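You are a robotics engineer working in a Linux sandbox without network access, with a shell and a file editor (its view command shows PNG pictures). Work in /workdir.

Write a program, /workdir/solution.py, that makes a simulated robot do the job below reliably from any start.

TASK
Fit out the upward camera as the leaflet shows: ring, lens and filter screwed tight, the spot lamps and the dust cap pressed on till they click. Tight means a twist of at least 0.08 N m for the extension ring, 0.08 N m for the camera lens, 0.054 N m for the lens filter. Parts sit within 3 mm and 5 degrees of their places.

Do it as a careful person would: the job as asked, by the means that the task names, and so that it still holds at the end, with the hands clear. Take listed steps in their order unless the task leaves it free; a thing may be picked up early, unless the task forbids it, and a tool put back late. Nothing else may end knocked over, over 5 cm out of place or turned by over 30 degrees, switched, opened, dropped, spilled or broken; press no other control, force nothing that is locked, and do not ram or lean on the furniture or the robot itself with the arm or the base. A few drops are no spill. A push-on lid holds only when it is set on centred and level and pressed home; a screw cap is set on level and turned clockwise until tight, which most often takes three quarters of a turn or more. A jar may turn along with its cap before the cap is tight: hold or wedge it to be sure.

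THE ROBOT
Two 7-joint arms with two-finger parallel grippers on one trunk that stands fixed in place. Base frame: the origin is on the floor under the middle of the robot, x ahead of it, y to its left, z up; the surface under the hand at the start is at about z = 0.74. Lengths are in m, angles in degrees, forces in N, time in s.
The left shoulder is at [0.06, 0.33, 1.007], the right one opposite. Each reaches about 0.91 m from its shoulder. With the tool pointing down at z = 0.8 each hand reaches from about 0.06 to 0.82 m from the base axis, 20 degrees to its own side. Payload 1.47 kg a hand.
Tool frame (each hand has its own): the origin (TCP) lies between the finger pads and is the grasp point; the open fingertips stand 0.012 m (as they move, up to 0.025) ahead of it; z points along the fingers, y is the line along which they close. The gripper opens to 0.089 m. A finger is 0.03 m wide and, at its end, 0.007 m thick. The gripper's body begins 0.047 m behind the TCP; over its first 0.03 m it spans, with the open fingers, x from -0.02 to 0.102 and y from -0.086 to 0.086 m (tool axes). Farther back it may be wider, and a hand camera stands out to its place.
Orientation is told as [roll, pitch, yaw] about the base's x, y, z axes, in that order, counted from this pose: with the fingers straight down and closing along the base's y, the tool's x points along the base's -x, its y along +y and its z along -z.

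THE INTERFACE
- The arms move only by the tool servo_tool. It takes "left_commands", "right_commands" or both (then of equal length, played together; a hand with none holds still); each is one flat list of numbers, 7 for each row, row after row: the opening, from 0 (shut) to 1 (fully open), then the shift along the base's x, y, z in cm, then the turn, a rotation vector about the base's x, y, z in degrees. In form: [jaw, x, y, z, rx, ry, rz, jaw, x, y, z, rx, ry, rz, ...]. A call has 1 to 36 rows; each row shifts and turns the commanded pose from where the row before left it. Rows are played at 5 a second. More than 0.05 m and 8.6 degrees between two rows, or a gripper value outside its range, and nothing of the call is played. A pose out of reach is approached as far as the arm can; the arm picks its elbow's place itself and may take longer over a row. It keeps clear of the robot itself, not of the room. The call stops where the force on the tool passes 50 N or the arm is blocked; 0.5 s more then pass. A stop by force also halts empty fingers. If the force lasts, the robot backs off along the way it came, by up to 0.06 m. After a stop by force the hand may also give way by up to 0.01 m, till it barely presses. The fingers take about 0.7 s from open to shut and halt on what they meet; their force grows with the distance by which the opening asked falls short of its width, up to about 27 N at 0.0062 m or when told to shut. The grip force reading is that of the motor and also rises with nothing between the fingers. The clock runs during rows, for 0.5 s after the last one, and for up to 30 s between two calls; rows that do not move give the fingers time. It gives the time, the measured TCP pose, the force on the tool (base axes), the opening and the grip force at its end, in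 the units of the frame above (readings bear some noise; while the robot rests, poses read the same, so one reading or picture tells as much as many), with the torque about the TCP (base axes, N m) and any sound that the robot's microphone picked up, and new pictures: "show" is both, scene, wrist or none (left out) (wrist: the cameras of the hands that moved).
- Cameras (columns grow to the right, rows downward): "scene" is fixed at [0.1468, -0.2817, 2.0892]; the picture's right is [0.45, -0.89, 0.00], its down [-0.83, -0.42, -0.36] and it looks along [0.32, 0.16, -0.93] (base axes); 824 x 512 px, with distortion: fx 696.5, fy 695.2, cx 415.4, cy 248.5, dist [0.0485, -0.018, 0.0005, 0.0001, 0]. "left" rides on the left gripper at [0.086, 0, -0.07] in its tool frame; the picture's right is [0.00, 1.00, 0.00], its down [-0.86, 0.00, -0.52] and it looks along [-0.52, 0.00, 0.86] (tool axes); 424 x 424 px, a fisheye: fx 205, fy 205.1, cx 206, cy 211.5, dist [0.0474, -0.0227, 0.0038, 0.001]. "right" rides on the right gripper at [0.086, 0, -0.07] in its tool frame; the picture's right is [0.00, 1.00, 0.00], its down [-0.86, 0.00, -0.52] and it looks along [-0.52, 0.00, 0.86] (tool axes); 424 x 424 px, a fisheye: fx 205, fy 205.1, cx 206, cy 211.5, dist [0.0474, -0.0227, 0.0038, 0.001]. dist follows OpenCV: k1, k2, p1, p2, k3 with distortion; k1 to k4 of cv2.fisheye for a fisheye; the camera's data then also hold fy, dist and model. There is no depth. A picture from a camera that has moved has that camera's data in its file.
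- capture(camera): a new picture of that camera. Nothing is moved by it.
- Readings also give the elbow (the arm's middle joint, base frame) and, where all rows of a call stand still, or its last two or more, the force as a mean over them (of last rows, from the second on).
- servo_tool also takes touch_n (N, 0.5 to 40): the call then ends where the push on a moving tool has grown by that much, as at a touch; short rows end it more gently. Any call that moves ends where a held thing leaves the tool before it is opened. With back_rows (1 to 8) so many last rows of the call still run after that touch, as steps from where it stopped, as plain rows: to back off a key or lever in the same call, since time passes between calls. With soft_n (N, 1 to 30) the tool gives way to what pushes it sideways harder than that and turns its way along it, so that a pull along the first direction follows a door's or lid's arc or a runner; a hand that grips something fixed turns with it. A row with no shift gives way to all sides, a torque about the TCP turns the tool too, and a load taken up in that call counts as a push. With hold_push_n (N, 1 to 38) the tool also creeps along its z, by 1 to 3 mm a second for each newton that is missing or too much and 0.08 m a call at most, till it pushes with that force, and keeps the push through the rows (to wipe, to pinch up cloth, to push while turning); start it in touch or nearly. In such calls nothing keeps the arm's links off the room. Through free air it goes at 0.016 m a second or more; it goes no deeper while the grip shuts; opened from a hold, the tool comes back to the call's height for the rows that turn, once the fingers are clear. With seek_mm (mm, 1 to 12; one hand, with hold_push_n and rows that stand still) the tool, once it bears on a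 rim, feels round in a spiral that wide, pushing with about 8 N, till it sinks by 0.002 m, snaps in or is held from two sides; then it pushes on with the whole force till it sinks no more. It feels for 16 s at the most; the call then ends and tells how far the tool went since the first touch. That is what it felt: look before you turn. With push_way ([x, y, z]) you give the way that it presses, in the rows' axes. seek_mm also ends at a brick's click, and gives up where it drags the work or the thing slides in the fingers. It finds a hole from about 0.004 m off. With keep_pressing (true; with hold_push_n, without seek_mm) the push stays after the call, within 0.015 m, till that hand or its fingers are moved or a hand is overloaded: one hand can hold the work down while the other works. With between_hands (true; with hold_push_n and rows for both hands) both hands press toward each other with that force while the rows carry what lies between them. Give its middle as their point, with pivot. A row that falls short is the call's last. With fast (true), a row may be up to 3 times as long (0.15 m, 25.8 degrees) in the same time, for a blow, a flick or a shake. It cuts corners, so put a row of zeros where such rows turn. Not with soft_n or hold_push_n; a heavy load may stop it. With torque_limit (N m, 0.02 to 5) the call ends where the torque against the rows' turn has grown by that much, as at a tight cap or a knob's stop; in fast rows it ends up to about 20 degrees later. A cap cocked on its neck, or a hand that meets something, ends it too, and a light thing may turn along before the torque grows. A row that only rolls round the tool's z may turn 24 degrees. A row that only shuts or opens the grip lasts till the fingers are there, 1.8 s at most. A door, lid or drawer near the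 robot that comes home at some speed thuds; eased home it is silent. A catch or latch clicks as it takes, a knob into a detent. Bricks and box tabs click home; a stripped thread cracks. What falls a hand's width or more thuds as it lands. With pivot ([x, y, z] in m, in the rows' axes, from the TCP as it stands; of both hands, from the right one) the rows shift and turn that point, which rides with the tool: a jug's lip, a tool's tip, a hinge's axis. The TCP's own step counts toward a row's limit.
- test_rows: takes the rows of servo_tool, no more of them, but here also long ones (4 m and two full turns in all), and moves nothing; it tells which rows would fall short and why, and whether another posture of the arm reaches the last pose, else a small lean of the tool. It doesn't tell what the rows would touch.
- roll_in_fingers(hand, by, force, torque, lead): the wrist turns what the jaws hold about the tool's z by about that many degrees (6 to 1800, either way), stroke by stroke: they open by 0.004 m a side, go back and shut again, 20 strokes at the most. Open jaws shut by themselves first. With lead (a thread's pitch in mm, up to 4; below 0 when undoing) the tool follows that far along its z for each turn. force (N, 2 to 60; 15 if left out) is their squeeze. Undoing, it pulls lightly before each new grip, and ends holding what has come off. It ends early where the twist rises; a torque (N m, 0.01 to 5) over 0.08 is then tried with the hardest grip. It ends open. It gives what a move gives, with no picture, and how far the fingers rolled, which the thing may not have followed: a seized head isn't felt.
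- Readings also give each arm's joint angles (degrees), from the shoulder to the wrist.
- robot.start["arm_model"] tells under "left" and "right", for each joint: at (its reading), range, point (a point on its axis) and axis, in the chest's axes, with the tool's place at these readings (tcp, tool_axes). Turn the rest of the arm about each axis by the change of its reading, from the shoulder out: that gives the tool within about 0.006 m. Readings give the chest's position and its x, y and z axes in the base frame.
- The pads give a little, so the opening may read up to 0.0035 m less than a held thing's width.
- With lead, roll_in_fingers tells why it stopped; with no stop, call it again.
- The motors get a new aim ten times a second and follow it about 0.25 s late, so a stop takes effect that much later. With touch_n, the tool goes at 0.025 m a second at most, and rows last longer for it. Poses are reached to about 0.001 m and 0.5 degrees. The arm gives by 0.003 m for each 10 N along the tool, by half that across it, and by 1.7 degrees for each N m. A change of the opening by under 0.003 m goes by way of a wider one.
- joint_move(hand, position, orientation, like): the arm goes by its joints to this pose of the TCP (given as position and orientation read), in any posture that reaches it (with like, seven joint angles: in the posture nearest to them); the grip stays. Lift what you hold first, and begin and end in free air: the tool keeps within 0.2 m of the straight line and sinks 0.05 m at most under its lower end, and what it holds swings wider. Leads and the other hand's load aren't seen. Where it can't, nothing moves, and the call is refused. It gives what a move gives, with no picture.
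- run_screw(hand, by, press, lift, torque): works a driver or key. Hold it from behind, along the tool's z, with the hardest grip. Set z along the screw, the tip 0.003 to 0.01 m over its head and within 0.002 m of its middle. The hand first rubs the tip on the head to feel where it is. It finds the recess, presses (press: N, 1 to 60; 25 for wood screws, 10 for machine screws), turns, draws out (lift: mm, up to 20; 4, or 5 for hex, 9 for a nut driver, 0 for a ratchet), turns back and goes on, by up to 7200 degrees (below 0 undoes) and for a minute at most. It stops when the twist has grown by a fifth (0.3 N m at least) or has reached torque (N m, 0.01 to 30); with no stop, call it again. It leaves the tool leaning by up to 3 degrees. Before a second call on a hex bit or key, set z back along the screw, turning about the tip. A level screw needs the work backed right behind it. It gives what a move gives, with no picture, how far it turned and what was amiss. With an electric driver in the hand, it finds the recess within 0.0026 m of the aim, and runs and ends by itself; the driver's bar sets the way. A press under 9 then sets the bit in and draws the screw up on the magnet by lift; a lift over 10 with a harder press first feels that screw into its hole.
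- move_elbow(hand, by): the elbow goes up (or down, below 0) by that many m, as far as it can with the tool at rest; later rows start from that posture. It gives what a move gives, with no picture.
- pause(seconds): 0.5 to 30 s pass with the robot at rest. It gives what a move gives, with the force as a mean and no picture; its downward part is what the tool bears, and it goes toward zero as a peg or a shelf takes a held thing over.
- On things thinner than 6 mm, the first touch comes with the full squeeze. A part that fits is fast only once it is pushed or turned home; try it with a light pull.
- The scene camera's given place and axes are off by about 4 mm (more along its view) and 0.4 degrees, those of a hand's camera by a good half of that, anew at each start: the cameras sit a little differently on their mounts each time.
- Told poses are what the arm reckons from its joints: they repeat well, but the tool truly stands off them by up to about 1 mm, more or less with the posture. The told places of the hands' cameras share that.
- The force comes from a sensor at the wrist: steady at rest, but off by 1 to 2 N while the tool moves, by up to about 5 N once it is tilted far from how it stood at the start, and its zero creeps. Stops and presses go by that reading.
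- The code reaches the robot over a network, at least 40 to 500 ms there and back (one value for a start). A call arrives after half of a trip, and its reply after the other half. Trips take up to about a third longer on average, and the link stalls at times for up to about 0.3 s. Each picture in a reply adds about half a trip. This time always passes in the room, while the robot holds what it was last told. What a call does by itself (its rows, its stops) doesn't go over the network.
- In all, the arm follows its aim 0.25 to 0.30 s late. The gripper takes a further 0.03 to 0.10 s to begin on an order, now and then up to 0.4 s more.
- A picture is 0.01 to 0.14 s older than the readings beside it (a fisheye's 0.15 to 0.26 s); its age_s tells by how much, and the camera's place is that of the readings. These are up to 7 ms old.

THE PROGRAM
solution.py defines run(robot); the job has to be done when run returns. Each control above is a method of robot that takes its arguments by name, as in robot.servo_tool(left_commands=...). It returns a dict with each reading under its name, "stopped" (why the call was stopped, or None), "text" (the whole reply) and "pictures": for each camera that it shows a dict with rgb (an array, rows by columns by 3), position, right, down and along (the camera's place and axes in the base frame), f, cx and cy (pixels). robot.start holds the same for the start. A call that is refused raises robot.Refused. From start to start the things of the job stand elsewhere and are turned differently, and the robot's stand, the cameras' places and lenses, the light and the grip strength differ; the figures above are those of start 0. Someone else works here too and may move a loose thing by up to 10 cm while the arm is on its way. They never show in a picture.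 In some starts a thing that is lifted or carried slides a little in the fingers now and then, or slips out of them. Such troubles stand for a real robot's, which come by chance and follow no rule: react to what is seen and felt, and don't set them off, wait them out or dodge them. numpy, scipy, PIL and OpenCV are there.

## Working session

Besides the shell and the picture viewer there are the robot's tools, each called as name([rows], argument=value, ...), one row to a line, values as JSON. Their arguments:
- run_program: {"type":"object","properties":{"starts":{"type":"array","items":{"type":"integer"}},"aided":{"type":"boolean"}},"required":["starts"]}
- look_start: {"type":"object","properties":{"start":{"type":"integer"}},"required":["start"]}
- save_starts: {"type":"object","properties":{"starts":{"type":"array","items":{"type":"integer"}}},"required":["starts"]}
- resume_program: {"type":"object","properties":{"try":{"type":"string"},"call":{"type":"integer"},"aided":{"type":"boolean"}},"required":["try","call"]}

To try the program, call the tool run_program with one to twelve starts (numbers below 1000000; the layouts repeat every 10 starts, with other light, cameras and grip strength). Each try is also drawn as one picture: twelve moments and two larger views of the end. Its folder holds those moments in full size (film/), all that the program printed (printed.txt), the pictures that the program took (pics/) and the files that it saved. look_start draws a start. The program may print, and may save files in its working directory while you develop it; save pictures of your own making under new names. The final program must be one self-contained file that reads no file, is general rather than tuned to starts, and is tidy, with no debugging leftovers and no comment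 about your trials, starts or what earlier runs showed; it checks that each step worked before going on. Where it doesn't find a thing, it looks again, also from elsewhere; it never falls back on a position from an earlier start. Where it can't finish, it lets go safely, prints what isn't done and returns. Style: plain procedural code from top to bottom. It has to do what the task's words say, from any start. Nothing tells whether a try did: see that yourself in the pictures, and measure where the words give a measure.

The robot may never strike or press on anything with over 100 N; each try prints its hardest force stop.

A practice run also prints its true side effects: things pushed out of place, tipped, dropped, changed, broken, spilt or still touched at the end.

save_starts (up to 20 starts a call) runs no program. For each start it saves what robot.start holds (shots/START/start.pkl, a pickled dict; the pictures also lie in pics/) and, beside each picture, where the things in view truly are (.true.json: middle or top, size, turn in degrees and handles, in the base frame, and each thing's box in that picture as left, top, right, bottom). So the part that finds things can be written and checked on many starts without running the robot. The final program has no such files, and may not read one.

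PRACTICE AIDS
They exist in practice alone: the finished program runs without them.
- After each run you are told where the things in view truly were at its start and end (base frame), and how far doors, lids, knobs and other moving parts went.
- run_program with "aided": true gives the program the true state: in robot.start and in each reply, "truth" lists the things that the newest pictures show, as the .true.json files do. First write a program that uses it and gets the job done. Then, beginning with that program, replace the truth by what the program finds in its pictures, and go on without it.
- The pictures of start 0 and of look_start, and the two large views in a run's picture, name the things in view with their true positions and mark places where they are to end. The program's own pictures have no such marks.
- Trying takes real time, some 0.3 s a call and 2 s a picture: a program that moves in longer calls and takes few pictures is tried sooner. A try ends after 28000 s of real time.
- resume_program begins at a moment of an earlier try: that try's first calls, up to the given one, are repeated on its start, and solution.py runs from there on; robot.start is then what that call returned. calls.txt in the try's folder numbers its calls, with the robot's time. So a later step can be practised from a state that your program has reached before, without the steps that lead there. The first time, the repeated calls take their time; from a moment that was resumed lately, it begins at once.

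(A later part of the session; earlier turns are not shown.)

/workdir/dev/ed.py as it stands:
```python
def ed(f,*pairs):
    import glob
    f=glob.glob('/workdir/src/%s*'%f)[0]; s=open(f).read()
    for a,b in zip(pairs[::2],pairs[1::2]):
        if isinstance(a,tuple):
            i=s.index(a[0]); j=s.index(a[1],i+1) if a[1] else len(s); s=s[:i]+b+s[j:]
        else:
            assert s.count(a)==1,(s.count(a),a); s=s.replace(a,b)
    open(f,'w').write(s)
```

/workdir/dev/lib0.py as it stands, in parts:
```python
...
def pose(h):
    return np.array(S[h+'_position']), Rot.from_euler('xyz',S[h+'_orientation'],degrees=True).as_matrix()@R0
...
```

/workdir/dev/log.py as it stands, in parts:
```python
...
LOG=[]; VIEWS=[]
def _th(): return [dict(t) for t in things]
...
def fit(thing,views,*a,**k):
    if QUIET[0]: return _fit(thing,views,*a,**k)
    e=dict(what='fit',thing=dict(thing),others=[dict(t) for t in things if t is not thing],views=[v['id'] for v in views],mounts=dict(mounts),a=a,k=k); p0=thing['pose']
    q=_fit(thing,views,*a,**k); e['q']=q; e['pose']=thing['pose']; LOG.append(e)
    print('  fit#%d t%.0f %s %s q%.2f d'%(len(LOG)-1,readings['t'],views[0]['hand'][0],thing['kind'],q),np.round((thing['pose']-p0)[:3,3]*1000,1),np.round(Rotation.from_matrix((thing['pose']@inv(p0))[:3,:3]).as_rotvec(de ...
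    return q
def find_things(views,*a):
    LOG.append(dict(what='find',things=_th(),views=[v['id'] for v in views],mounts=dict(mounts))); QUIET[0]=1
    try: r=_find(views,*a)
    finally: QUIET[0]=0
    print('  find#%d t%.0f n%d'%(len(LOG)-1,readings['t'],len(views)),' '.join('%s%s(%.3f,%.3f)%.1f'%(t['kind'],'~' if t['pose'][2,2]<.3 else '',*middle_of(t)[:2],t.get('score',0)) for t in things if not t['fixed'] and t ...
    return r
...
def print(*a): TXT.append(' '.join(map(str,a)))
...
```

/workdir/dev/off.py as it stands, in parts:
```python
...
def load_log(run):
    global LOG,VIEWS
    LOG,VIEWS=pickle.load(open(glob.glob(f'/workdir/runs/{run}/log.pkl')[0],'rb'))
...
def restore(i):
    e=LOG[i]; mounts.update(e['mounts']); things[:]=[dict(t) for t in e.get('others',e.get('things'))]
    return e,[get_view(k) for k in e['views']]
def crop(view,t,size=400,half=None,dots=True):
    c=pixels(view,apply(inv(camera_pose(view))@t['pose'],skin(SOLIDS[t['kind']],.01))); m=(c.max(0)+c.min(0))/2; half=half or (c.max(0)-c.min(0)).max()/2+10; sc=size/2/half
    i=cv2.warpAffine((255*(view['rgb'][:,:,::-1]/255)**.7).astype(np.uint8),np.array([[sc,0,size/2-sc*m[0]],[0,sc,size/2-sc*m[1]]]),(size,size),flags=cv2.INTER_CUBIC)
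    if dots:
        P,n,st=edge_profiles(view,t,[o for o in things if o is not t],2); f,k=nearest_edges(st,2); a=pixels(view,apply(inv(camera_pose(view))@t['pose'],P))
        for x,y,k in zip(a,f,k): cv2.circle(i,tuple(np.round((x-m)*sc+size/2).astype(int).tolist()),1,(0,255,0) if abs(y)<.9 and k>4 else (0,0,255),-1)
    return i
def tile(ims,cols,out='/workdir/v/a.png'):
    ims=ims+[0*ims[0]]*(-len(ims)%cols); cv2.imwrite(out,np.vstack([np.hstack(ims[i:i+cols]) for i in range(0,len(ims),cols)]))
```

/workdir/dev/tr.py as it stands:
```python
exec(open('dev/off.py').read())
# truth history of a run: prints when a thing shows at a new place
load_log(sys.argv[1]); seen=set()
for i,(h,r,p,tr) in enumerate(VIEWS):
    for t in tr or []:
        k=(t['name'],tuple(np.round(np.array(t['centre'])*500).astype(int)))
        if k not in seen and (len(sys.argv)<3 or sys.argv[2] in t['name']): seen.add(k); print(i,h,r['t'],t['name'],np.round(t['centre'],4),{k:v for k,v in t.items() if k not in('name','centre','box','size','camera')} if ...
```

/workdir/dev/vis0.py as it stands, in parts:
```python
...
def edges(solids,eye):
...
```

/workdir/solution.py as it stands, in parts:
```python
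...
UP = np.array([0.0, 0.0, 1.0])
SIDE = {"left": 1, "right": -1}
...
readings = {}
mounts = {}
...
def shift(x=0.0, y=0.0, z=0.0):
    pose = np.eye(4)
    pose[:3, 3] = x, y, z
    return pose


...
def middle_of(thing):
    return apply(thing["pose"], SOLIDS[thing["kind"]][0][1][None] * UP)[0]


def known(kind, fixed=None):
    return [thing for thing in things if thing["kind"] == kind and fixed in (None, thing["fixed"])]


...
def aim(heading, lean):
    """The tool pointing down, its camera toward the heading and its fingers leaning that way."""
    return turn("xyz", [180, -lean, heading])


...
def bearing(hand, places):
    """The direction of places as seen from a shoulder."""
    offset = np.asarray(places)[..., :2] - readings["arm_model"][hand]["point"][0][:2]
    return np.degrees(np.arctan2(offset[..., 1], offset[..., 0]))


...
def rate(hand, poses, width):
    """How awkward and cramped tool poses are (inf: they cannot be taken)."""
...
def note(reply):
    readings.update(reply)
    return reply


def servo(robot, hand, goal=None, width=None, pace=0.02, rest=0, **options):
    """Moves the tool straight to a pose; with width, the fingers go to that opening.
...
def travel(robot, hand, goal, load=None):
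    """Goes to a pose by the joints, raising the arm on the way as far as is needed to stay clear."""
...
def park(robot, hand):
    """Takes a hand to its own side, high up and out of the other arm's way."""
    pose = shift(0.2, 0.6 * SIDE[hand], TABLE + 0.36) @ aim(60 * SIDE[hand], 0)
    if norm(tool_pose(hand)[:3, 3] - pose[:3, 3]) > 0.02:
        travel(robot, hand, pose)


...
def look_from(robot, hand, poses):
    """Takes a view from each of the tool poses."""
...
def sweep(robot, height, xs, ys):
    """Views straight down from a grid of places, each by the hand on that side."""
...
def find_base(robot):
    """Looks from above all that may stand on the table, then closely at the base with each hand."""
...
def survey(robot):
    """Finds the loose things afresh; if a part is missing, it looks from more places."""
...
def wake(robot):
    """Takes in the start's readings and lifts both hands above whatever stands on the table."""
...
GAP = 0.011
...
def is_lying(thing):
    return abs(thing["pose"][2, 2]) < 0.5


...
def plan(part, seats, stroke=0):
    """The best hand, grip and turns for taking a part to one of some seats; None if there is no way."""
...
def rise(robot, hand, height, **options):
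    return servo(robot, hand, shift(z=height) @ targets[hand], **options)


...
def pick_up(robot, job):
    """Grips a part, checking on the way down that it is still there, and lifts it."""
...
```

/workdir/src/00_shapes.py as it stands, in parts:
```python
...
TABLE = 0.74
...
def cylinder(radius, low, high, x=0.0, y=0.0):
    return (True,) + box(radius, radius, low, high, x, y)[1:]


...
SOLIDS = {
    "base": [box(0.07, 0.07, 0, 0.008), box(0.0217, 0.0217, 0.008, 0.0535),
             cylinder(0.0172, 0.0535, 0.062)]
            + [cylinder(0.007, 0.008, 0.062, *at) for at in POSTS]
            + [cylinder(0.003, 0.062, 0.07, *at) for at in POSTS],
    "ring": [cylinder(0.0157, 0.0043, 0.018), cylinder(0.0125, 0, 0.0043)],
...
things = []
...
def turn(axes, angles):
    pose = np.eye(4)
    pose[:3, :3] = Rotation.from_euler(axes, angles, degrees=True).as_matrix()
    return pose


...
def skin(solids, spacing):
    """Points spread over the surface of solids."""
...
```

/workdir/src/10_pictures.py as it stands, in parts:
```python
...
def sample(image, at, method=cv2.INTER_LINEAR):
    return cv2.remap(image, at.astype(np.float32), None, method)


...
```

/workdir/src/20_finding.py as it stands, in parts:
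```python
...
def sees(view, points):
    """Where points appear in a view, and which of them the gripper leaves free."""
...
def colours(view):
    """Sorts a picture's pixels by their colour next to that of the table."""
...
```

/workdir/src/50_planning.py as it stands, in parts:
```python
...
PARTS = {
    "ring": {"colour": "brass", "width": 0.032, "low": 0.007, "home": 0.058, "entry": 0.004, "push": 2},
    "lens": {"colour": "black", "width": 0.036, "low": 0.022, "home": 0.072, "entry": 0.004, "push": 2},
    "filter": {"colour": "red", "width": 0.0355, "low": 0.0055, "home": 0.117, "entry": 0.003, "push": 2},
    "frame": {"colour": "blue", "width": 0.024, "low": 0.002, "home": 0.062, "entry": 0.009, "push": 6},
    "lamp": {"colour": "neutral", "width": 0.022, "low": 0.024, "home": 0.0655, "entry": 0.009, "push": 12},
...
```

```bash
cd /workdir; python3 dev/tr.py 024_start40 'camera lens' 1; python3 dev/tr.py 024_start42 ring 1; python3 dev/tr.py 024_start46 'camera lens' 1; for s in 40 42 46; do grep -m1 -B4 -A4 -E 'not held|left the' runs/024_start$s/log.txt | cut -c1-200; done; grep -B14 -A10 'second set' runs/024_start45/log.txt; awk '$2>405&&$2<425' runs/024_start40/calls.txt | tr '\n' ';'; echo; awk '$2>368&&$2<385' runs/024_start42/calls.txt | tr '\n' ';';echo; awk '$2>368&&$2<386' runs/024_start46/calls.txt | tr '\n' ';'
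```

```text
0 left 15.6 camera lens [0.689 0.286 0.764] {'yaw': 95.0, 'tilt': 0, 'foot_top_z': [0.74, 0.788]}
39 left 420.3 camera lens [0.609 0.13  0.768] {'yaw': 149.0, 'tilt': 166, 'foot_top_z': [0.738, 0.797]}
0 left 14.2 extension ring [0.679 0.122 0.749] {'yaw': 92.0, 'tilt': 0, 'foot_top_z': [0.74, 0.758]}
32 left 273.8 extension ring [0.705 0.211 0.749] {'yaw': 94.0, 'tilt': 0, 'foot_top_z': [0.74, 0.758]}
47 left 386.1 extension ring [0.715 0.225 0.756] {'yaw': 175.0, 'tilt': 90, 'foot_top_z': [0.734, 0.778]}
0 left 13.6 camera lens [0.67  0.308 0.764] {'yaw': 7.0, 'tilt': 0, 'foot_top_z': [0.74, 0.788]}
54 left 472.3 camera lens [0.59  0.04  0.886] {'yaw': 23.0, 'tilt': 0, 'foot_top_z': [0.862, 0.91]}
55 left 476.1 camera lens [0.59  0.04  0.852] {'yaw': 23.0, 'tilt': 0, 'foot_top_z': [0.828, 0.876]}
56 left 584.3 camera lens [0.59  0.04  0.836] {'yaw': 23.0, 'tilt': 0, 'foot_top_z': [0.812, 0.86]}
  colour 0.67
lens left 0 True 393.4
  fit#13 t407 l lens q0.95 d [-0.4 -0.1  0.1] [-0.  0. -0.]
  fit#14 t411 l lens q0.96 d [ 0.2 -0.3  0.1] [-0.  0. -0.]
TROUBLE 420.3 lens the lens is not held as it should be
  fit#15 t425 l lens q0.43 d [-0.8 -1.1  0.2] [-0.5  0.4 -0. ]
  colour 0.02
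  find#16 t483 n12 leaflet(0.814,0.027)1.2 tote(0.916,0.471)1.2 book(0.910,-0.380)1.7 holder(0.730,-0.200)1.8 frame(0.462,-0.180)1.7 cap(0.436,0.165)1.9 filter(0.600,-0.071)1.6 lens~(0.609,0.130)0.9 l
lens left -45 False 483.1
  find#5 t339 n12 leaflet(0.869,-0.030)1.3 tote(0.950,0.423)1.0 book(0.961,-0.431)1.8 holder(0.781,-0.251)1.8 frame(0.617,-0.309)1.6 cap(0.752,0.138)1.8 filter(0.620,0.131)1.5 ring(0.705,0.212)1.5 len
ring left 0 True 339.0
  fit#6 t368 l ring q0.91 d [-1.1 -0.7  0.1] [-0.  0. -0.]
  fit#7 t373 l ring q0.86 d [-0.4  0.2  0.1] [ 0.  0. -0.]
TROUBLE 381.6 ring the left arm was stopped: stopped (left hand): the held thing left the tool; the commanded pose is now the measured one
  fit#8 t386 l ring q0.66 d [ 2.   0.7 -1.8] [-0.1  0.5 -0. ]
  colour 0.00
  find#9 t448 n12 leaflet(0.870,-0.030)1.2 tote(0.951,0.423)1.1 book(0.961,-0.431)1.7 holder(0.780,-0.251)1.8 frame(0.617,-0.309)1.6 cap(0.753,0.138)1.8 filter(0.620,0.132)1.5 ring(0.715,0.228)1.3 len
ring left 0 True 448.0
  colour 0.87
lens left 0 True 367.6
  fit#13 t373 l lens q0.93 d [ 0.  -0.3 -0.1] [0. 0. 0.]
  fit#14 t376 l lens q0.95 d [ 0.1 -0.1 -0.1] [0. 0. 0.]
TROUBLE 382.6 lens the lens is not held as it should be
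  fit#15 t387 l lens q0.43 d [-0.7  0.3  1.8] [0.2 0.1 0. ]
  colour 0.00
  find#16 t433 n12 leaflet(0.803,0.063)1.3 tote(0.914,0.473)1.2 book(0.911,-0.379)1.7 holder(0.702,-0.166)1.9 frame(0.487,-0.166)1.6 cap(0.565,0.164)1.8 filter(0.711,0.218)1.6 lens(0.669,0.308)1.7 lam
lens left 0 True 433.4
lamp right -45 True 886.1
  fit#74 t897 r lamp q0.75 d [ 0.2 -0.4 -0. ] [-0.  0. -0.]
  fit#75 t900 r lamp q0.61 d [ 0.4 -0.1 -0.1] [-0.   0.  -1.3]
  fit#76 t915 r lamp q0.64 d [-0.1  0.3 -0.5] [ 0.  0. -0.]
  fit#77 t915 r lamp q0.76 d [-1.3  2.6 -0.4] [ 2.1  1.2 -0. ]
  fit#78 t915 r frame q0.92 d [0.9 0.4 0. ] [-0.  -0.  -0.1]
  fit#79 t919 r lamp q0.74 d [-0.   0.1 -0.2] [ 0. -0. -0.]
  fit#80 t919 r lamp q0.71 d [-0.6  1.2 -0.2] [ 0.2  0.1 -0. ]
  fit#81 t919 r frame q0.86 d [ 0.  -0.1 -0.1] [ 0. -0.  0.]
  press [0.5 0.1 8.7] [1.5, 0.2, 1.6] []
  press [0.6 0.2 8.7] [1.7, -0.3, 4.2] []
  press [0.6 0.2 8.6] [0.7, -1.2, 7.3] []
  press [0.8 0.2 8.6] [0.1, -1.6, 10.0] []
  press [1.  0.2 8.5] [-1.1, -2.7, 13.0] []
TROUBLE second set_on
  fit#82 t934 r lamp q0.68 d [-0.   0.1 -0. ] [ 0.  0. -0.]
  fit#83 t934 r lamp q0.65 d [-0.7  1.3  0.1] [ 1.   0.6 -0. ]
  fit#84 t934 r frame q0.90 d [ 0.1  0.3 -0.1] [ 0. -0. -0.]
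  fit#85 t937 r lamp q0.67 d [-0.   0.1 -0. ] [ 0.  0. -0.]
  fit#86 t937 r lamp q0.70 d [-0.4  0.9  0. ] [ 0.3  0.2 -0. ]
  fit#87 t937 r frame q0.87 d [ 0. -0.  0.] [0. 0. 0.]
  press [ 0.4 -0.5  7.7] [1.1, -1.0, 1.0] []
  press [ 0.6 -0.8  6.9] [0.7, -3.4, 4.0] []
  press [ 0.6 -1.2  6.4] [0.2, -3.7, 5.7] []
  press [ 0.2 -1.3  1.5] [1.3, -2.6, 2.0] []
225 405.5 s joint_move;226 406.7 s pause;227 407.0 s capture;228 409.5 s servo_tool;229 410.7 s pause;230 411.0 s capture;231 413.1 s servo_tool;232 414.5 s servo_tool;233 417.3 s servo_tool;234 419.1 s joint_move;235 420.3 s pause;236 420.6 s capture;237 422.1 s servo_tool;238 423.9 s servo_tool;
207 368.5 s pause;208 368.8 s capture;209 371.4 s servo_tool;210 372.7 s pause;211 373.0 s capture;212 375.2 s servo_tool;213 376.5 s servo_tool;214 379.3 s servo_tool;215 381.6 s joint_move;216 383.0 s servo_tool;217 384.9 s servo_tool;
223 370.2 s servo_tool;224 372.1 s joint_move;225 373.2 s pause;226 373.3 s capture;227 375.0 s servo_tool;228 376.1 s pause;229 376.2 s capture;230 378.3 s servo_tool;231 379.6 s servo_tool;232 382.6 s servo_tool;233 384.2 s servo_tool;
```

```bash
cd /workdir; cat > /tmp/e.py <<'E'
import sys; sys.path.insert(0,'/workdir/dev')
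from ed import ed
ed('30','def rate(hand, poses, width):\n    """How awkward and cramped tool poses are (inf: they cannot be taken)."""','def rate(hand, poses, width, margin):\n    """How awkward and cramped tool poses are (inf: they cannot be taken with that margin)."""','np.where(room > 0.002, 0.02 / np.maximum(room, 0.002), np.inf)','np.where(room > margin, 0.02 / np.maximum(room, margin), np.inf)')
ed('50','PARTS[kind]["width"] + GAP).max(0)','PARTS[kind]["width"] + GAP, 0.002).max(0)')
ed('40','rate(hand, pose[None], 0.089)[0]','rate(hand, pose[None], 0.089, 0.015)[0]',('def calibrate','def find_base'),'''def look_round(robot, hand, place):
    """Close views of a place from directions that differ as much as can be."""
    poses = np.array([shift(*place) @ aim(bearing(hand, place) + heading, lean)
                      @ shift(*-(mounts[hand] @ [0, -0.02, span, 1])[:3])
                      for heading in range(-100, 101, 25) for lean in (0, 20, 40, 60) for span in (0.18, 0.24, 0.32)])
    cost = rate(hand, poses, 0.089, 0.015) + 40 * norm(poses[:, :3, 3] - place, axis=1)
    chosen, novelty = [], np.full(len(poses), 1.5)
    while len(chosen) < 6 and np.isfinite(cost).any():
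        best = np.argmin(cost - 6 * novelty)
        chosen.append(best)
        cost[best] = np.inf
        novelty = np.minimum(novelty, norm(poses[:, :3, :3] - poses[best, :3, :3], axis=(1, 2)))
    return look_from(robot, hand, poses[sorted(chosen)])


def nearest_hands(place):
    return sorted(SIDE, key=lambda hand: -SIDE[hand] * place[1])


def calibrate(robot, hand, slack):
    """Finds where the camera sits on a hand, from its views of the base."""
    base = known("base")[0]
    views = look_round(robot, hand, base["pose"][:3, 3] + 0.04 * UP)
    if views and fit(base, views, slack, free_mount=True) < 0.5:
        raise RuntimeError("the base is not where it seemed to be")


''','sorted(SIDE, key=lambda hand: -SIDE[hand] * base["pose"][1, 3])','nearest_hands(middle_of(base))')
E
python3 /tmp/e.py; cat > dev/r9.py <<'E'
def run(robot):
    wake(robot); find_base(robot); survey(robot); rng=np.random.default_rng(int(readings['t']*10)); B=known('base')[0]['pose']
    def tru(): return robot.capture(camera='scene')['truth']
    for kind in ('lamp','cap','filter','lens','ring'):
        try:
            job=min(filter(None,(plan(p,[B@shift(z=.15)]) for p in known(kind) if not is_lying(p))),key=lambda j:j['cost']); h=job['hand']; pick_up(robot,job)
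            at=B[:3,3]+np.r_[rng.uniform(-.09,.05),rng.uniform(-.1,.1),.14]
            travel(robot,h,shift(*at)@aim(bearing(h,at),rng.uniform(0,75))); servo(robot,h,width=.089); rise(robot,h,.05)
        except Exception as e: print('TROUBLE',e)
    note(robot.pause(seconds=3))
    views=sweep(robot,0.31,(0.45,0.6,0.75),B[1,3]+np.array((-0.33,-0.11,0.11,0.33))); old=_th(); find_things(views)
    for h in SIDE: park(robot,h)
    for t in tru():
        k={'extension ring':'ring','camera lens':'lens','lens filter':'filter','spot lamp':'lamp','dust cap':'cap'}.get(t['name'])
        if k and all(norm(middle_of(o)-t['centre'])>.008 for o in old if o['kind']==k):
            print('TROUBLE',k,t['centre'],t['tilt'])
            try: vs=look_round(robot,nearest_hands(t['centre'])[0],np.array(t['centre'])+.01*UP)
            except Exception as e: print('TROUBLE',e); continue
            LOG.append(dict(what='insp',things=_th(),views=[v['id'] for v in vs],mounts=dict(mounts),kind=k,truth=t))
E
cat src/*.py dev/r9.py dev/log.py > solution.py
```

```text
(no output)
```

run_program(starts=[50,52,54,57,58,59], aided=true)

```text
start 50: the program ran to its end; ended at 666 s after 430 calls; force stops 0; side effects: uc lens on the floor; picture: runs/025_start50/film.png
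truly, at the start (base frame, m): lamp frame middle [0.462, -0.18, 0.746], turned -20.0 degrees; extension ring middle [0.742, -0.029, 0.749], turned -43.0 degrees; camera lens middle [0.689, 0.286, 0.764], turned 95.0 degrees; lens filter middle [0.6, -0.071, 0.747], turned -26.0 degrees; spot lamp middle [0.707, 0.101, 0.763], turned -127.0 degrees; spot lamp middle [0.609, -0.128, 0.763], turned -30.0 degrees; spot lamp middle [0.608, -0.267, 0.763], turned 162.0 degrees; spot lamp middle [0.885, -0.24, 0.763], turned -51.0 degrees; dust cap middle [0.436, 0.166, 0.746], turned 111.0 degrees; lamp holder middle [0.73, -0.2, 0.748], turned -90.0 degrees
truly, at the end (base frame, m): lamp frame middle [0.462, -0.18, 0.746], turned -20.0 degrees; extension ring middle [0.621, -0.241, 0.756], turned -94.0 degrees; camera lens middle [-0.417, -0.707, 0.024], turned 47.0 degrees; lens filter middle [0.625, 0.186, 0.758], turned 171.0 degrees; spot lamp middle [0.463, 0.129, 0.751], turned 38.0 degrees; spot lamp middle [0.588, -0.149, 0.751], turned -44.0 degrees; spot lamp middle [0.608, -0.267, 0.764], turned 162.0 degrees; spot lamp middle [0.885, -0.24, 0.763], turned -51.0 degrees; dust cap middle [0.49, 0.019, 0.746], turned 94.0 degrees; lamp holder middle [0.73, -0.2, 0.748], turned -90.0 degrees
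TROUBLE ring [0.621, -0.241, 0.756] 90
TROUBLE filter [0.625, 0.186, 0.758] 90
TROUBLE lamp [0.463, 0.129, 0.751] 90
TROUBLE lamp [0.588, -0.149, 0.751] 90
TROUBLE cap [0.49, 0.019, 0.746] 0
END t 666.1 cpu 85

start 52: the program ran to its end; ended at 673 s after 417 calls; force stops 0; side effects: none; picture: runs/025_start52/film.png
truly, at the start (base frame, m): lamp frame middle [0.616, -0.308, 0.746], turned -178.0 degrees; extension ring middle [0.679, 0.122, 0.749], turned 92.0 degrees; camera lens middle [0.673, 0.264, 0.764], turned 58.0 degrees; lens filter middle [0.62, 0.132, 0.747], turned -74.0 degrees; spot lamp middle [0.749, 0.067, 0.763], turned 153.0 degrees; spot lamp middle [0.714, -0.271, 0.763], turned -116.0 degrees; spot lamp middle [0.669, -0.118, 0.763], turned -92.0 degrees; spot lamp middle [0.807, -0.031, 0.763], turned -147.0 degrees; dust cap middle [0.753, 0.138, 0.746], turned -49.0 degrees
truly, at the end (base frame, m): lamp frame middle [0.616, -0.308, 0.746], turned -178.0 degrees; extension ring middle [0.66, 0.031, 0.757], turned 45.0 degrees; camera lens middle [0.878, 0.356, 0.758], turned 175.0 degrees; lens filter middle [0.499, -0.112, 0.747], turned 66.0 degrees; spot lamp middle [0.749, 0.067, 0.763], turned 153.0 degrees; spot lamp middle [0.714, -0.271, 0.763], turned -116.0 degrees; spot lamp middle [0.432, 0.225, 0.751], turned -65.0 degrees; spot lamp middle [0.807, -0.031, 0.763], turned -147.0 degrees; dust cap middle [0.631, -0.115, 0.746], turned -75.0 degrees; lamp holder middle [0.78, -0.25, 0.748], turned -90.0 degrees; leaflet middle [0.965, -0.035, 0.873], turned -93.0 degrees; price list book middle [0.96, -0.43, 0.748], turned -86.0 degrees
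TROUBLE ring [0.66, 0.031, 0.757] 0
TROUBLE lens [0.878, 0.356, 0.758] 90
TROUBLE filter [0.499, -0.112, 0.747] 180
TROUBLE lamp [0.432, 0.225, 0.751] 90
TROUBLE cap [0.631, -0.115, 0.746] 0
END t 672.8 cpu 83

start 54: the program ran to its end; ended at 665 s after 454 calls; force stops 0; side effects: none; picture: runs/025_start54/film.png
truly, at the start (base frame, m): lamp frame middle [0.539, -0.153, 0.746], turned -102.0 degrees; extension ring middle [0.637, 0.336, 0.749], turned 177.0 degrees; camera lens middle [0.62, 0.267, 0.764], turned -138.0 degrees; lens filter middle [0.757, 0.268, 0.747], turned 36.0 degrees; spot lamp middle [0.753, 0.084, 0.763], turned 41.0 degrees; spot lamp middle [0.715, 0.187, 0.763], turned 76.0 degrees; spot lamp middle [0.724, -0.2, 0.763], turned -95.0 degrees; spot lamp middle [0.713, -0.02, 0.763], turned 35.0 degrees; dust cap middle [0.543, 0.19, 0.746], turned -126.0 degrees
truly, at the end (base frame, m): lamp frame middle [0.539, -0.153, 0.746], turned -102.0 degrees; extension ring middle [0.754, 0.11, 0.749], turned -101.0 degrees; camera lens middle [0.637, -0.091, 0.758], turned 76.0 degrees; lens filter middle [0.521, -0.049, 0.747], turned -49.0 degrees; spot lamp middle [0.78, 0.077, 0.751], turned 69.0 degrees; spot lamp middle [0.737, 0.259, 0.751], turned -1.0 degrees; spot lamp middle [0.724, -0.2, 0.763], turned -95.0 degrees; spot lamp middle [0.713, -0.02, 0.763], turned 35.0 degrees; dust cap middle [0.587, -0.072, 0.746], turned 29.0 degrees; lamp holder middle [0.78, -0.15, 0.748], turned -90.0 degrees; price list book middle [0.96, -0.33, 0.748], turned -86.0 degrees; leaflet middle [0.973, 0.086, 0.873], turned -91.0 degrees
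TROUBLE ring [0.754, 0.11, 0.749] 0
TROUBLE lens [0.637, -0.091, 0.758] 90
TROUBLE filter [0.521, -0.049, 0.747] 180
TROUBLE lamp [0.78, 0.077, 0.751] 90
TROUBLE lamp [0.737, 0.259, 0.751] 90
TROUBLE cap [0.587, -0.072, 0.746] 0
END t 664.4 cpu 85

start 57: the program ran to its end; ended at 744 s after 463 calls; force stops 0; side effects: none; picture: runs/025_start57/film.png
truly, at the start (base frame, m): lamp frame middle [0.504, -0.218, 0.746], turned 2.0 degrees; extension ring middle [0.657, 0.181, 0.749], turned -65.0 degrees; camera lens middle [0.6, 0.256, 0.764], turned -18.0 degrees; lens filter middle [0.728, 0.028, 0.747], turned -118.0 degrees; spot lamp middle [0.492, 0.12, 0.763], turned -47.0 degrees; spot lamp middle [0.676, -0.319, 0.763], turned 178.0 degrees; spot lamp middle [0.661, -0.089, 0.763], turned -124.0 degrees; spot lamp middle [0.649, -0.189, 0.763], turned -100.0 degrees; dust cap middle [0.441, 0.056, 0.746], turned 98.0 degrees
truly, at the end (base frame, m): lamp frame middle [0.504, -0.218, 0.746], turned 2.0 degrees; extension ring middle [0.8, -0.071, 0.749], turned -97.0 degrees; camera lens middle [0.477, 0.035, 0.758], turned -131.0 degrees; lens filter middle [0.619, -0.18, 0.747], turned 132.0 degrees; spot lamp middle [0.654, -0.046, 0.751], turned -76.0 degrees; spot lamp middle [0.659, -0.113, 0.751], turned 177.0 degrees; spot lamp middle [0.65, -0.189, 0.763], turned -94.0 degrees; dust cap middle [0.576, -0.049, 0.762], turned 115.0 degrees; lamp holder middle [0.73, -0.2, 0.748], turned -90.0 degrees; leaflet middle [0.898, 0.096, 0.873], turned -82.0 degrees; price list book middle [0.91, -0.38, 0.748], turned -86.0 degrees
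TROUBLE ring [0.8, -0.071, 0.749] 0
TROUBLE lens [0.477, 0.035, 0.758] 90
TROUBLE filter [0.619, -0.18, 0.747] 0
TROUBLE lamp [0.654, -0.046, 0.751] 90
TROUBLE lamp [0.659, -0.113, 0.751] 90
TROUBLE cap [0.576, -0.049, 0.762] 90
END t 743.3 cpu 88

start 58: the program ran to its end; ended at 650 s after 380 calls; force stops 0; side effects: uc filter on the floor; picture: runs/025_start58/film.png
truly, at the start (base frame, m): lamp frame middle [0.538, -0.253, 0.746], turned -74.0 degrees; extension ring middle [0.68, 0.13, 0.749], turned 88.0 degrees; camera lens middle [0.641, 0.201, 0.764], turned 170.0 degrees; lens filter middle [0.721, 0.061, 0.747], turned 176.0 degrees; spot lamp middle [0.732, 0.177, 0.763], turned 144.0 degrees; spot lamp middle [0.581, -0.088, 0.763], turned -14.0 degrees; spot lamp middle [0.662, -0.129, 0.763], turned 157.0 degrees; spot lamp middle [0.516, -0.092, 0.763], turned -114.0 degrees; dust cap middle [0.529, 0.227, 0.746], turned 43.0 degrees; lamp holder middle [0.73, -0.2, 0.748], turned -90.0 degrees
truly, at the end (base frame, m): lamp frame middle [0.538, -0.253, 0.746], turned -74.0 degrees; extension ring middle [0.675, -0.024, 0.756], turned -95.0 degrees; camera lens middle [0.676, 0.295, 0.758], turned -113.0 degrees; spot lamp middle [0.732, 0.177, 0.763], turned 144.0 degrees; spot lamp middle [0.581, -0.088, 0.763], turned -14.0 degrees; spot lamp middle [0.662, -0.129, 0.763], turned 157.0 degrees; spot lamp middle [0.412, 0.19, 0.751], turned -118.0 degrees; dust cap middle [0.523, -0.262, 0.746], turned 152.0 degrees; lamp holder middle [0.73, -0.2, 0.748], turned -90.0 degrees; price list book middle [0.91, -0.38, 0.748], turned -86.0 degrees
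TROUBLE ring [0.675, -0.024, 0.756] 90
TROUBLE lens [0.676, 0.295, 0.758] 90
TROUBLE lamp [0.412, 0.19, 0.751] 90
TROUBLE cap [0.523, -0.262, 0.746] 180
END t 649.1 cpu 85

start 59: the program ran to its end; ended at 634 s after 420 calls; force stops 0; side effects: none; picture: runs/025_start59/film.png
truly, at the start (base frame, m): lamp frame middle [0.403, -0.221, 0.746], turned 95.0 degrees; extension ring middle [0.648, 0.277, 0.749], turned -149.0 degrees; camera lens middle [0.668, 0.058, 0.764], turned 133.0 degrees; lens filter middle [0.742, 0.125, 0.747], turned -178.0 degrees; spot lamp middle [0.686, -0.161, 0.763], turned 87.0 degrees; spot lamp middle [0.761, -0.437, 0.763], turned -24.0 degrees; spot lamp middle [0.638, -0.271, 0.763], turned -54.0 degrees; spot lamp middle [0.664, -0.053, 0.763], turned 36.0 degrees; dust cap middle [0.547, 0.171, 0.746], turned 54.0 degrees
truly, at the end (base frame, m): lamp frame middle [0.403, -0.221, 0.746], turned 95.0 degrees; extension ring middle [0.63, -0.18, 0.756], turned 151.0 degrees; lens filter middle [0.618, -0.024, 0.766], turned -11.0 degrees; spot lamp middle [0.689, -0.238, 0.751], turned 0.0 degrees; spot lamp middle [0.638, -0.273, 0.763], turned -53.0 degrees; spot lamp middle [0.664, -0.053, 0.763], turned 36.0 degrees; dust cap middle [0.669, -0.188, 0.746], turned 29.0 degrees; lamp holder middle [0.73, -0.3, 0.748], turned -90.0 degrees; leaflet middle [0.911, -0.069, 0.873], turned -88.0 degrees; price list book middle [0.91, -0.48, 0.748], turned -86.0 degrees
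TROUBLE ring [0.63, -0.18, 0.756] 90
TROUBLE lens [0.711, -0.885, 0.758] 90
TROUBLE filter [0.618, -0.024, 0.766] 90
TROUBLE lamp [0.689, -0.238, 0.751] 90
TROUBLE cap [0.669, -0.188, 0.746] 0
END t 633.3 cpu 84
```

```bash
cd /workdir; cat > /tmp/e.py <<'E'
import sys; sys.path.insert(0,'/workdir/dev')
from ed import ed
ed('00','    cap=[cylinder(0.02185, 0.001, 0.0128)],','    cap=[cylinder(0.02185, 0.001, 0.0128), cylinder(0.0192, 0, 0)],',
'seen = facing | (end * sight[2] > half[2])','seen = facing | (end * sight[2] > half[2]) | (half[2] == 0)')
ed('20','def find_things(','''def tumbled(kind, middle, axis):
    """A round part with its middle at a place and its axis in any direction."""
    tilt, yaw = np.degrees([np.arccos(axis[2] / norm(axis)), np.arctan2(axis[1], axis[0])])
    pose = shift(*middle) @ turn("yz", [tilt, yaw]) @ shift(*-SOLIDS[kind][0][1] * UP)
    return {"kind": kind, "pose": pose, "fixed": False}


def locate(kind, place, views):
    """Finds how a part lies near a place, whichever way up: roughly by its colour, then by its edges."""
    steps = np.arange(-30, 31) * 0.002
    cube = place + np.stack(np.meshgrid(steps, steps, steps, indexing="ij"), -1).reshape(61, -1, 3)
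    votes, voters = 0, 0
    for view in views:
        at, seen = sees(view, cube)
        votes += seen * sample(colours(view)[PARTS[kind]["colour"]].astype(np.float32), at)
        voters += seen
    filled = ((votes / np.maximum(voters, 2)) ** 2 - (cube[..., 2] < TABLE)).reshape(61, 61, 61)
    body = skin(SOLIDS[kind][:1], 0.005) - SOLIDS[kind][0][1]
    random, trials = np.random.default_rng(0), []
    for axis in [UP] + [turn("z", yaw)[0, :3] for yaw in range(0, 180, 30)]:
        middle = place
        for spread in (1, 0.5, 0.25, 0.1):
            middles = middle + spread * 0.012 * random.normal(size=(400, 3))
            axes = axis + spread * 0.15 * random.normal(size=(400, 3))
            angles = np.c_[np.arccos(axes[:, 2] / norm(axes, axis=1)), np.arctan2(axes[:, 1], axes[:, 0])]
            offsets = body @ Rotation.from_euler("yz", angles).inv().as_matrix()
            inside, outside = (np.clip(np.round((middles[:, None] + size * offsets - place) / 0.002), -30, 30).astype(int) + 30 for size in (0.85, 1.2))
            score = (filled[tuple(inside.T)] - np.maximum(filled[tuple(outside.T)], 0)).mean(0)
            middle, axis = middles[score.argmax()], axes[score.argmax()]
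        for way in (1, -1):
            part = tumbled(kind, middle, way * axis)
            part["colour"] = score.max()
            fit(part, views, [0.002, 0.002, 0.002, 6, 6, 6])
            part["score"] = fit(part, views, [0.001, 0.001, 0.001, 3, 3, 3], reach=4)
            trials.append(part)
    return sorted(trials, key=lambda part: -part["score"])


def find_things(''')
E
python3 /tmp/e.py; cat > dev/t11.py <<'E'
exec(open('dev/off.py').read())
ims=[]; rng=np.random.default_rng(1)
for run in sorted(glob.glob('runs/025_*')):
    load_log(run[5:])
    for i,e in enumerate(LOG):
        if e['what']=='insp' and e['kind'] in sys.argv[1:]:
            e,vs=restore(i); k=e['kind']; c=np.array(e['truth']['centre']); near=[t for t in known(k) if norm(middle_of(t)-c)<.03]
            things[:]=[t for t in things if not any(t is n for n in near)]
            if not vs: continue
            t0=time.time(); R=locate(k,c+rng.normal(size=3)*.005,vs)
            tl=lambda t:np.degrees(np.arccos(t['pose'][2,2]))
            alt=[r for r in R if r['pose'][:3,2]@R[0]['pose'][:3,2]<.8][0]
            H=skin(SOLIDS[k],.01)[:,2].max()
            print(run[-2:],i,k,len(vs),'true',e['truth']['tilt'],'surv',['%.2f'%n['score'] for n in near],'| tilt %.0f q%.2f c%.2f err'%(tl(R[0]),R[0]['score'],R[0]['colour']),np.round(((R[0]['pose']@[0,0,H/2,1])[:3]-c)*1000,1),'alt %.0f q%.2f c%.2f'%(tl(alt),alt['score'],alt['colour']),'%.0fs'%(time.time()-t0))
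            ims+=[crop(v,R[0],200) for v in vs[1::2][:3]]
tile(ims,6)
E
python3 dev/t11.py ring lens filter cap
```

```text
50 15 ring 6 true 90 surv ['1.32'] | tilt 89 q0.70 c0.62 err [-0.1 -0.3 -0.3] alt 83 q0.50 c0.62 3s
50 16 filter 6 true 90 surv [] | tilt 89 q0.75 c0.48 err [ 0.6  0.4 -0.4] alt 84 q0.57 c0.47 4s
50 19 cap 6 true 0 surv ['1.86'] | tilt 1 q0.94 c0.72 err [-0.   0.5 -0.2] alt 178 q0.56 c0.72 3s
52 15 ring 6 true 0 surv ['1.19'] | tilt 1 q0.87 c0.56 err [-0.1 -0.2 -1. ] alt 178 q0.71 c0.56 3s
52 16 lens 6 true 90 surv [] | tilt 85 q0.64 c0.30 err [ 0.5  0.6 -0.5] alt 82 q0.56 c0.36 2s
52 17 filter 6 true 180 surv ['1.49'] | tilt 11 q0.72 c0.61 err [ 0.  -0.5 -3. ] alt 164 q0.68 c0.61 4s
52 19 cap 6 true 0 surv ['1.86'] | tilt 0 q0.94 c0.73 err [ 0.2 -0.4 -0.1] alt 179 q0.55 c0.73 3s
54 15 ring 6 true 0 surv ['1.54'] | tilt 1 q0.97 c0.65 err [ 0.4 -0.5  0.1] alt 173 q0.83 c0.65 3s
54 16 lens 6 true 90 surv ['1.19'] | tilt 89 q0.69 c0.44 err [ 0.3 -0.3  0.1] alt 90 q0.60 c0.44 4s
54 17 filter 6 true 180 surv ['1.60'] | tilt 16 q0.74 c0.59 err [ 0.  -0.8 -2.5] alt 165 q0.72 c0.59 4s
54 20 cap 6 true 0 surv ['1.86'] | tilt 1 q0.89 c0.67 err [ 0.8 -0.6  0.1] alt 178 q0.51 c0.67 3s
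57 15 ring 6 true 0 surv ['1.61'] | tilt 3 q0.91 c0.69 err [0.6 0.  0.6] alt 176 q0.81 c0.69 3s
57 16 lens 6 true 90 surv ['1.22'] | tilt 88 q0.71 c0.36 err [-0.1  0.7 -0.9] alt 91 q0.63 c0.46 4s
57 17 filter 6 true 0 surv ['1.50'] | tilt 179 q0.85 c0.73 err [ 0.6 -0.1  4.2] alt 1 q0.83 c0.73 4s
57 20 cap 6 true 90 surv [] | tilt 90 q0.74 c0.28 err [0.1 0.3 0.1] alt 90 q0.72 c0.28 4s
58 15 ring 6 true 90 surv ['1.25'] | tilt 90 q0.74 c0.60 err [ 0.1 -0.2 -0.3] alt 90 q0.64 c0.59 4s
58 16 lens 6 true 90 surv ['1.18'] | tilt 91 q0.69 c0.48 err [-0.2 -0.4  0.3] alt 89 q0.63 c0.47 3s
58 18 cap 6 true 180 surv ['1.58'] | tilt 0 q0.94 c0.38 err [-0.2  0.3  0.3] alt 179 q0.86 c0.38 3s
59 15 ring 6 true 90 surv ['1.17'] | tilt 84 q0.60 c0.54 err [-0.6 -1.8 -0.5] alt 64 q0.45 c0.51 4s
59 16 lens 6 true 90 surv [] | tilt 90 q0.72 c0.35 err [-0.3  0.2 -0.5] alt 90 q0.62 c0.30 3s
59 17 filter 6 true 90 surv [] | tilt 89 q0.75 c0.38 err [ 0.2  0.2 -0.3] alt 84 q0.62 c0.38 4s
59 19 cap 6 true 0 surv ['1.77'] | tilt 1 q0.90 c0.71 err [-0.   0.6 -0.5] alt 177 q0.52 c0.71 4s
```

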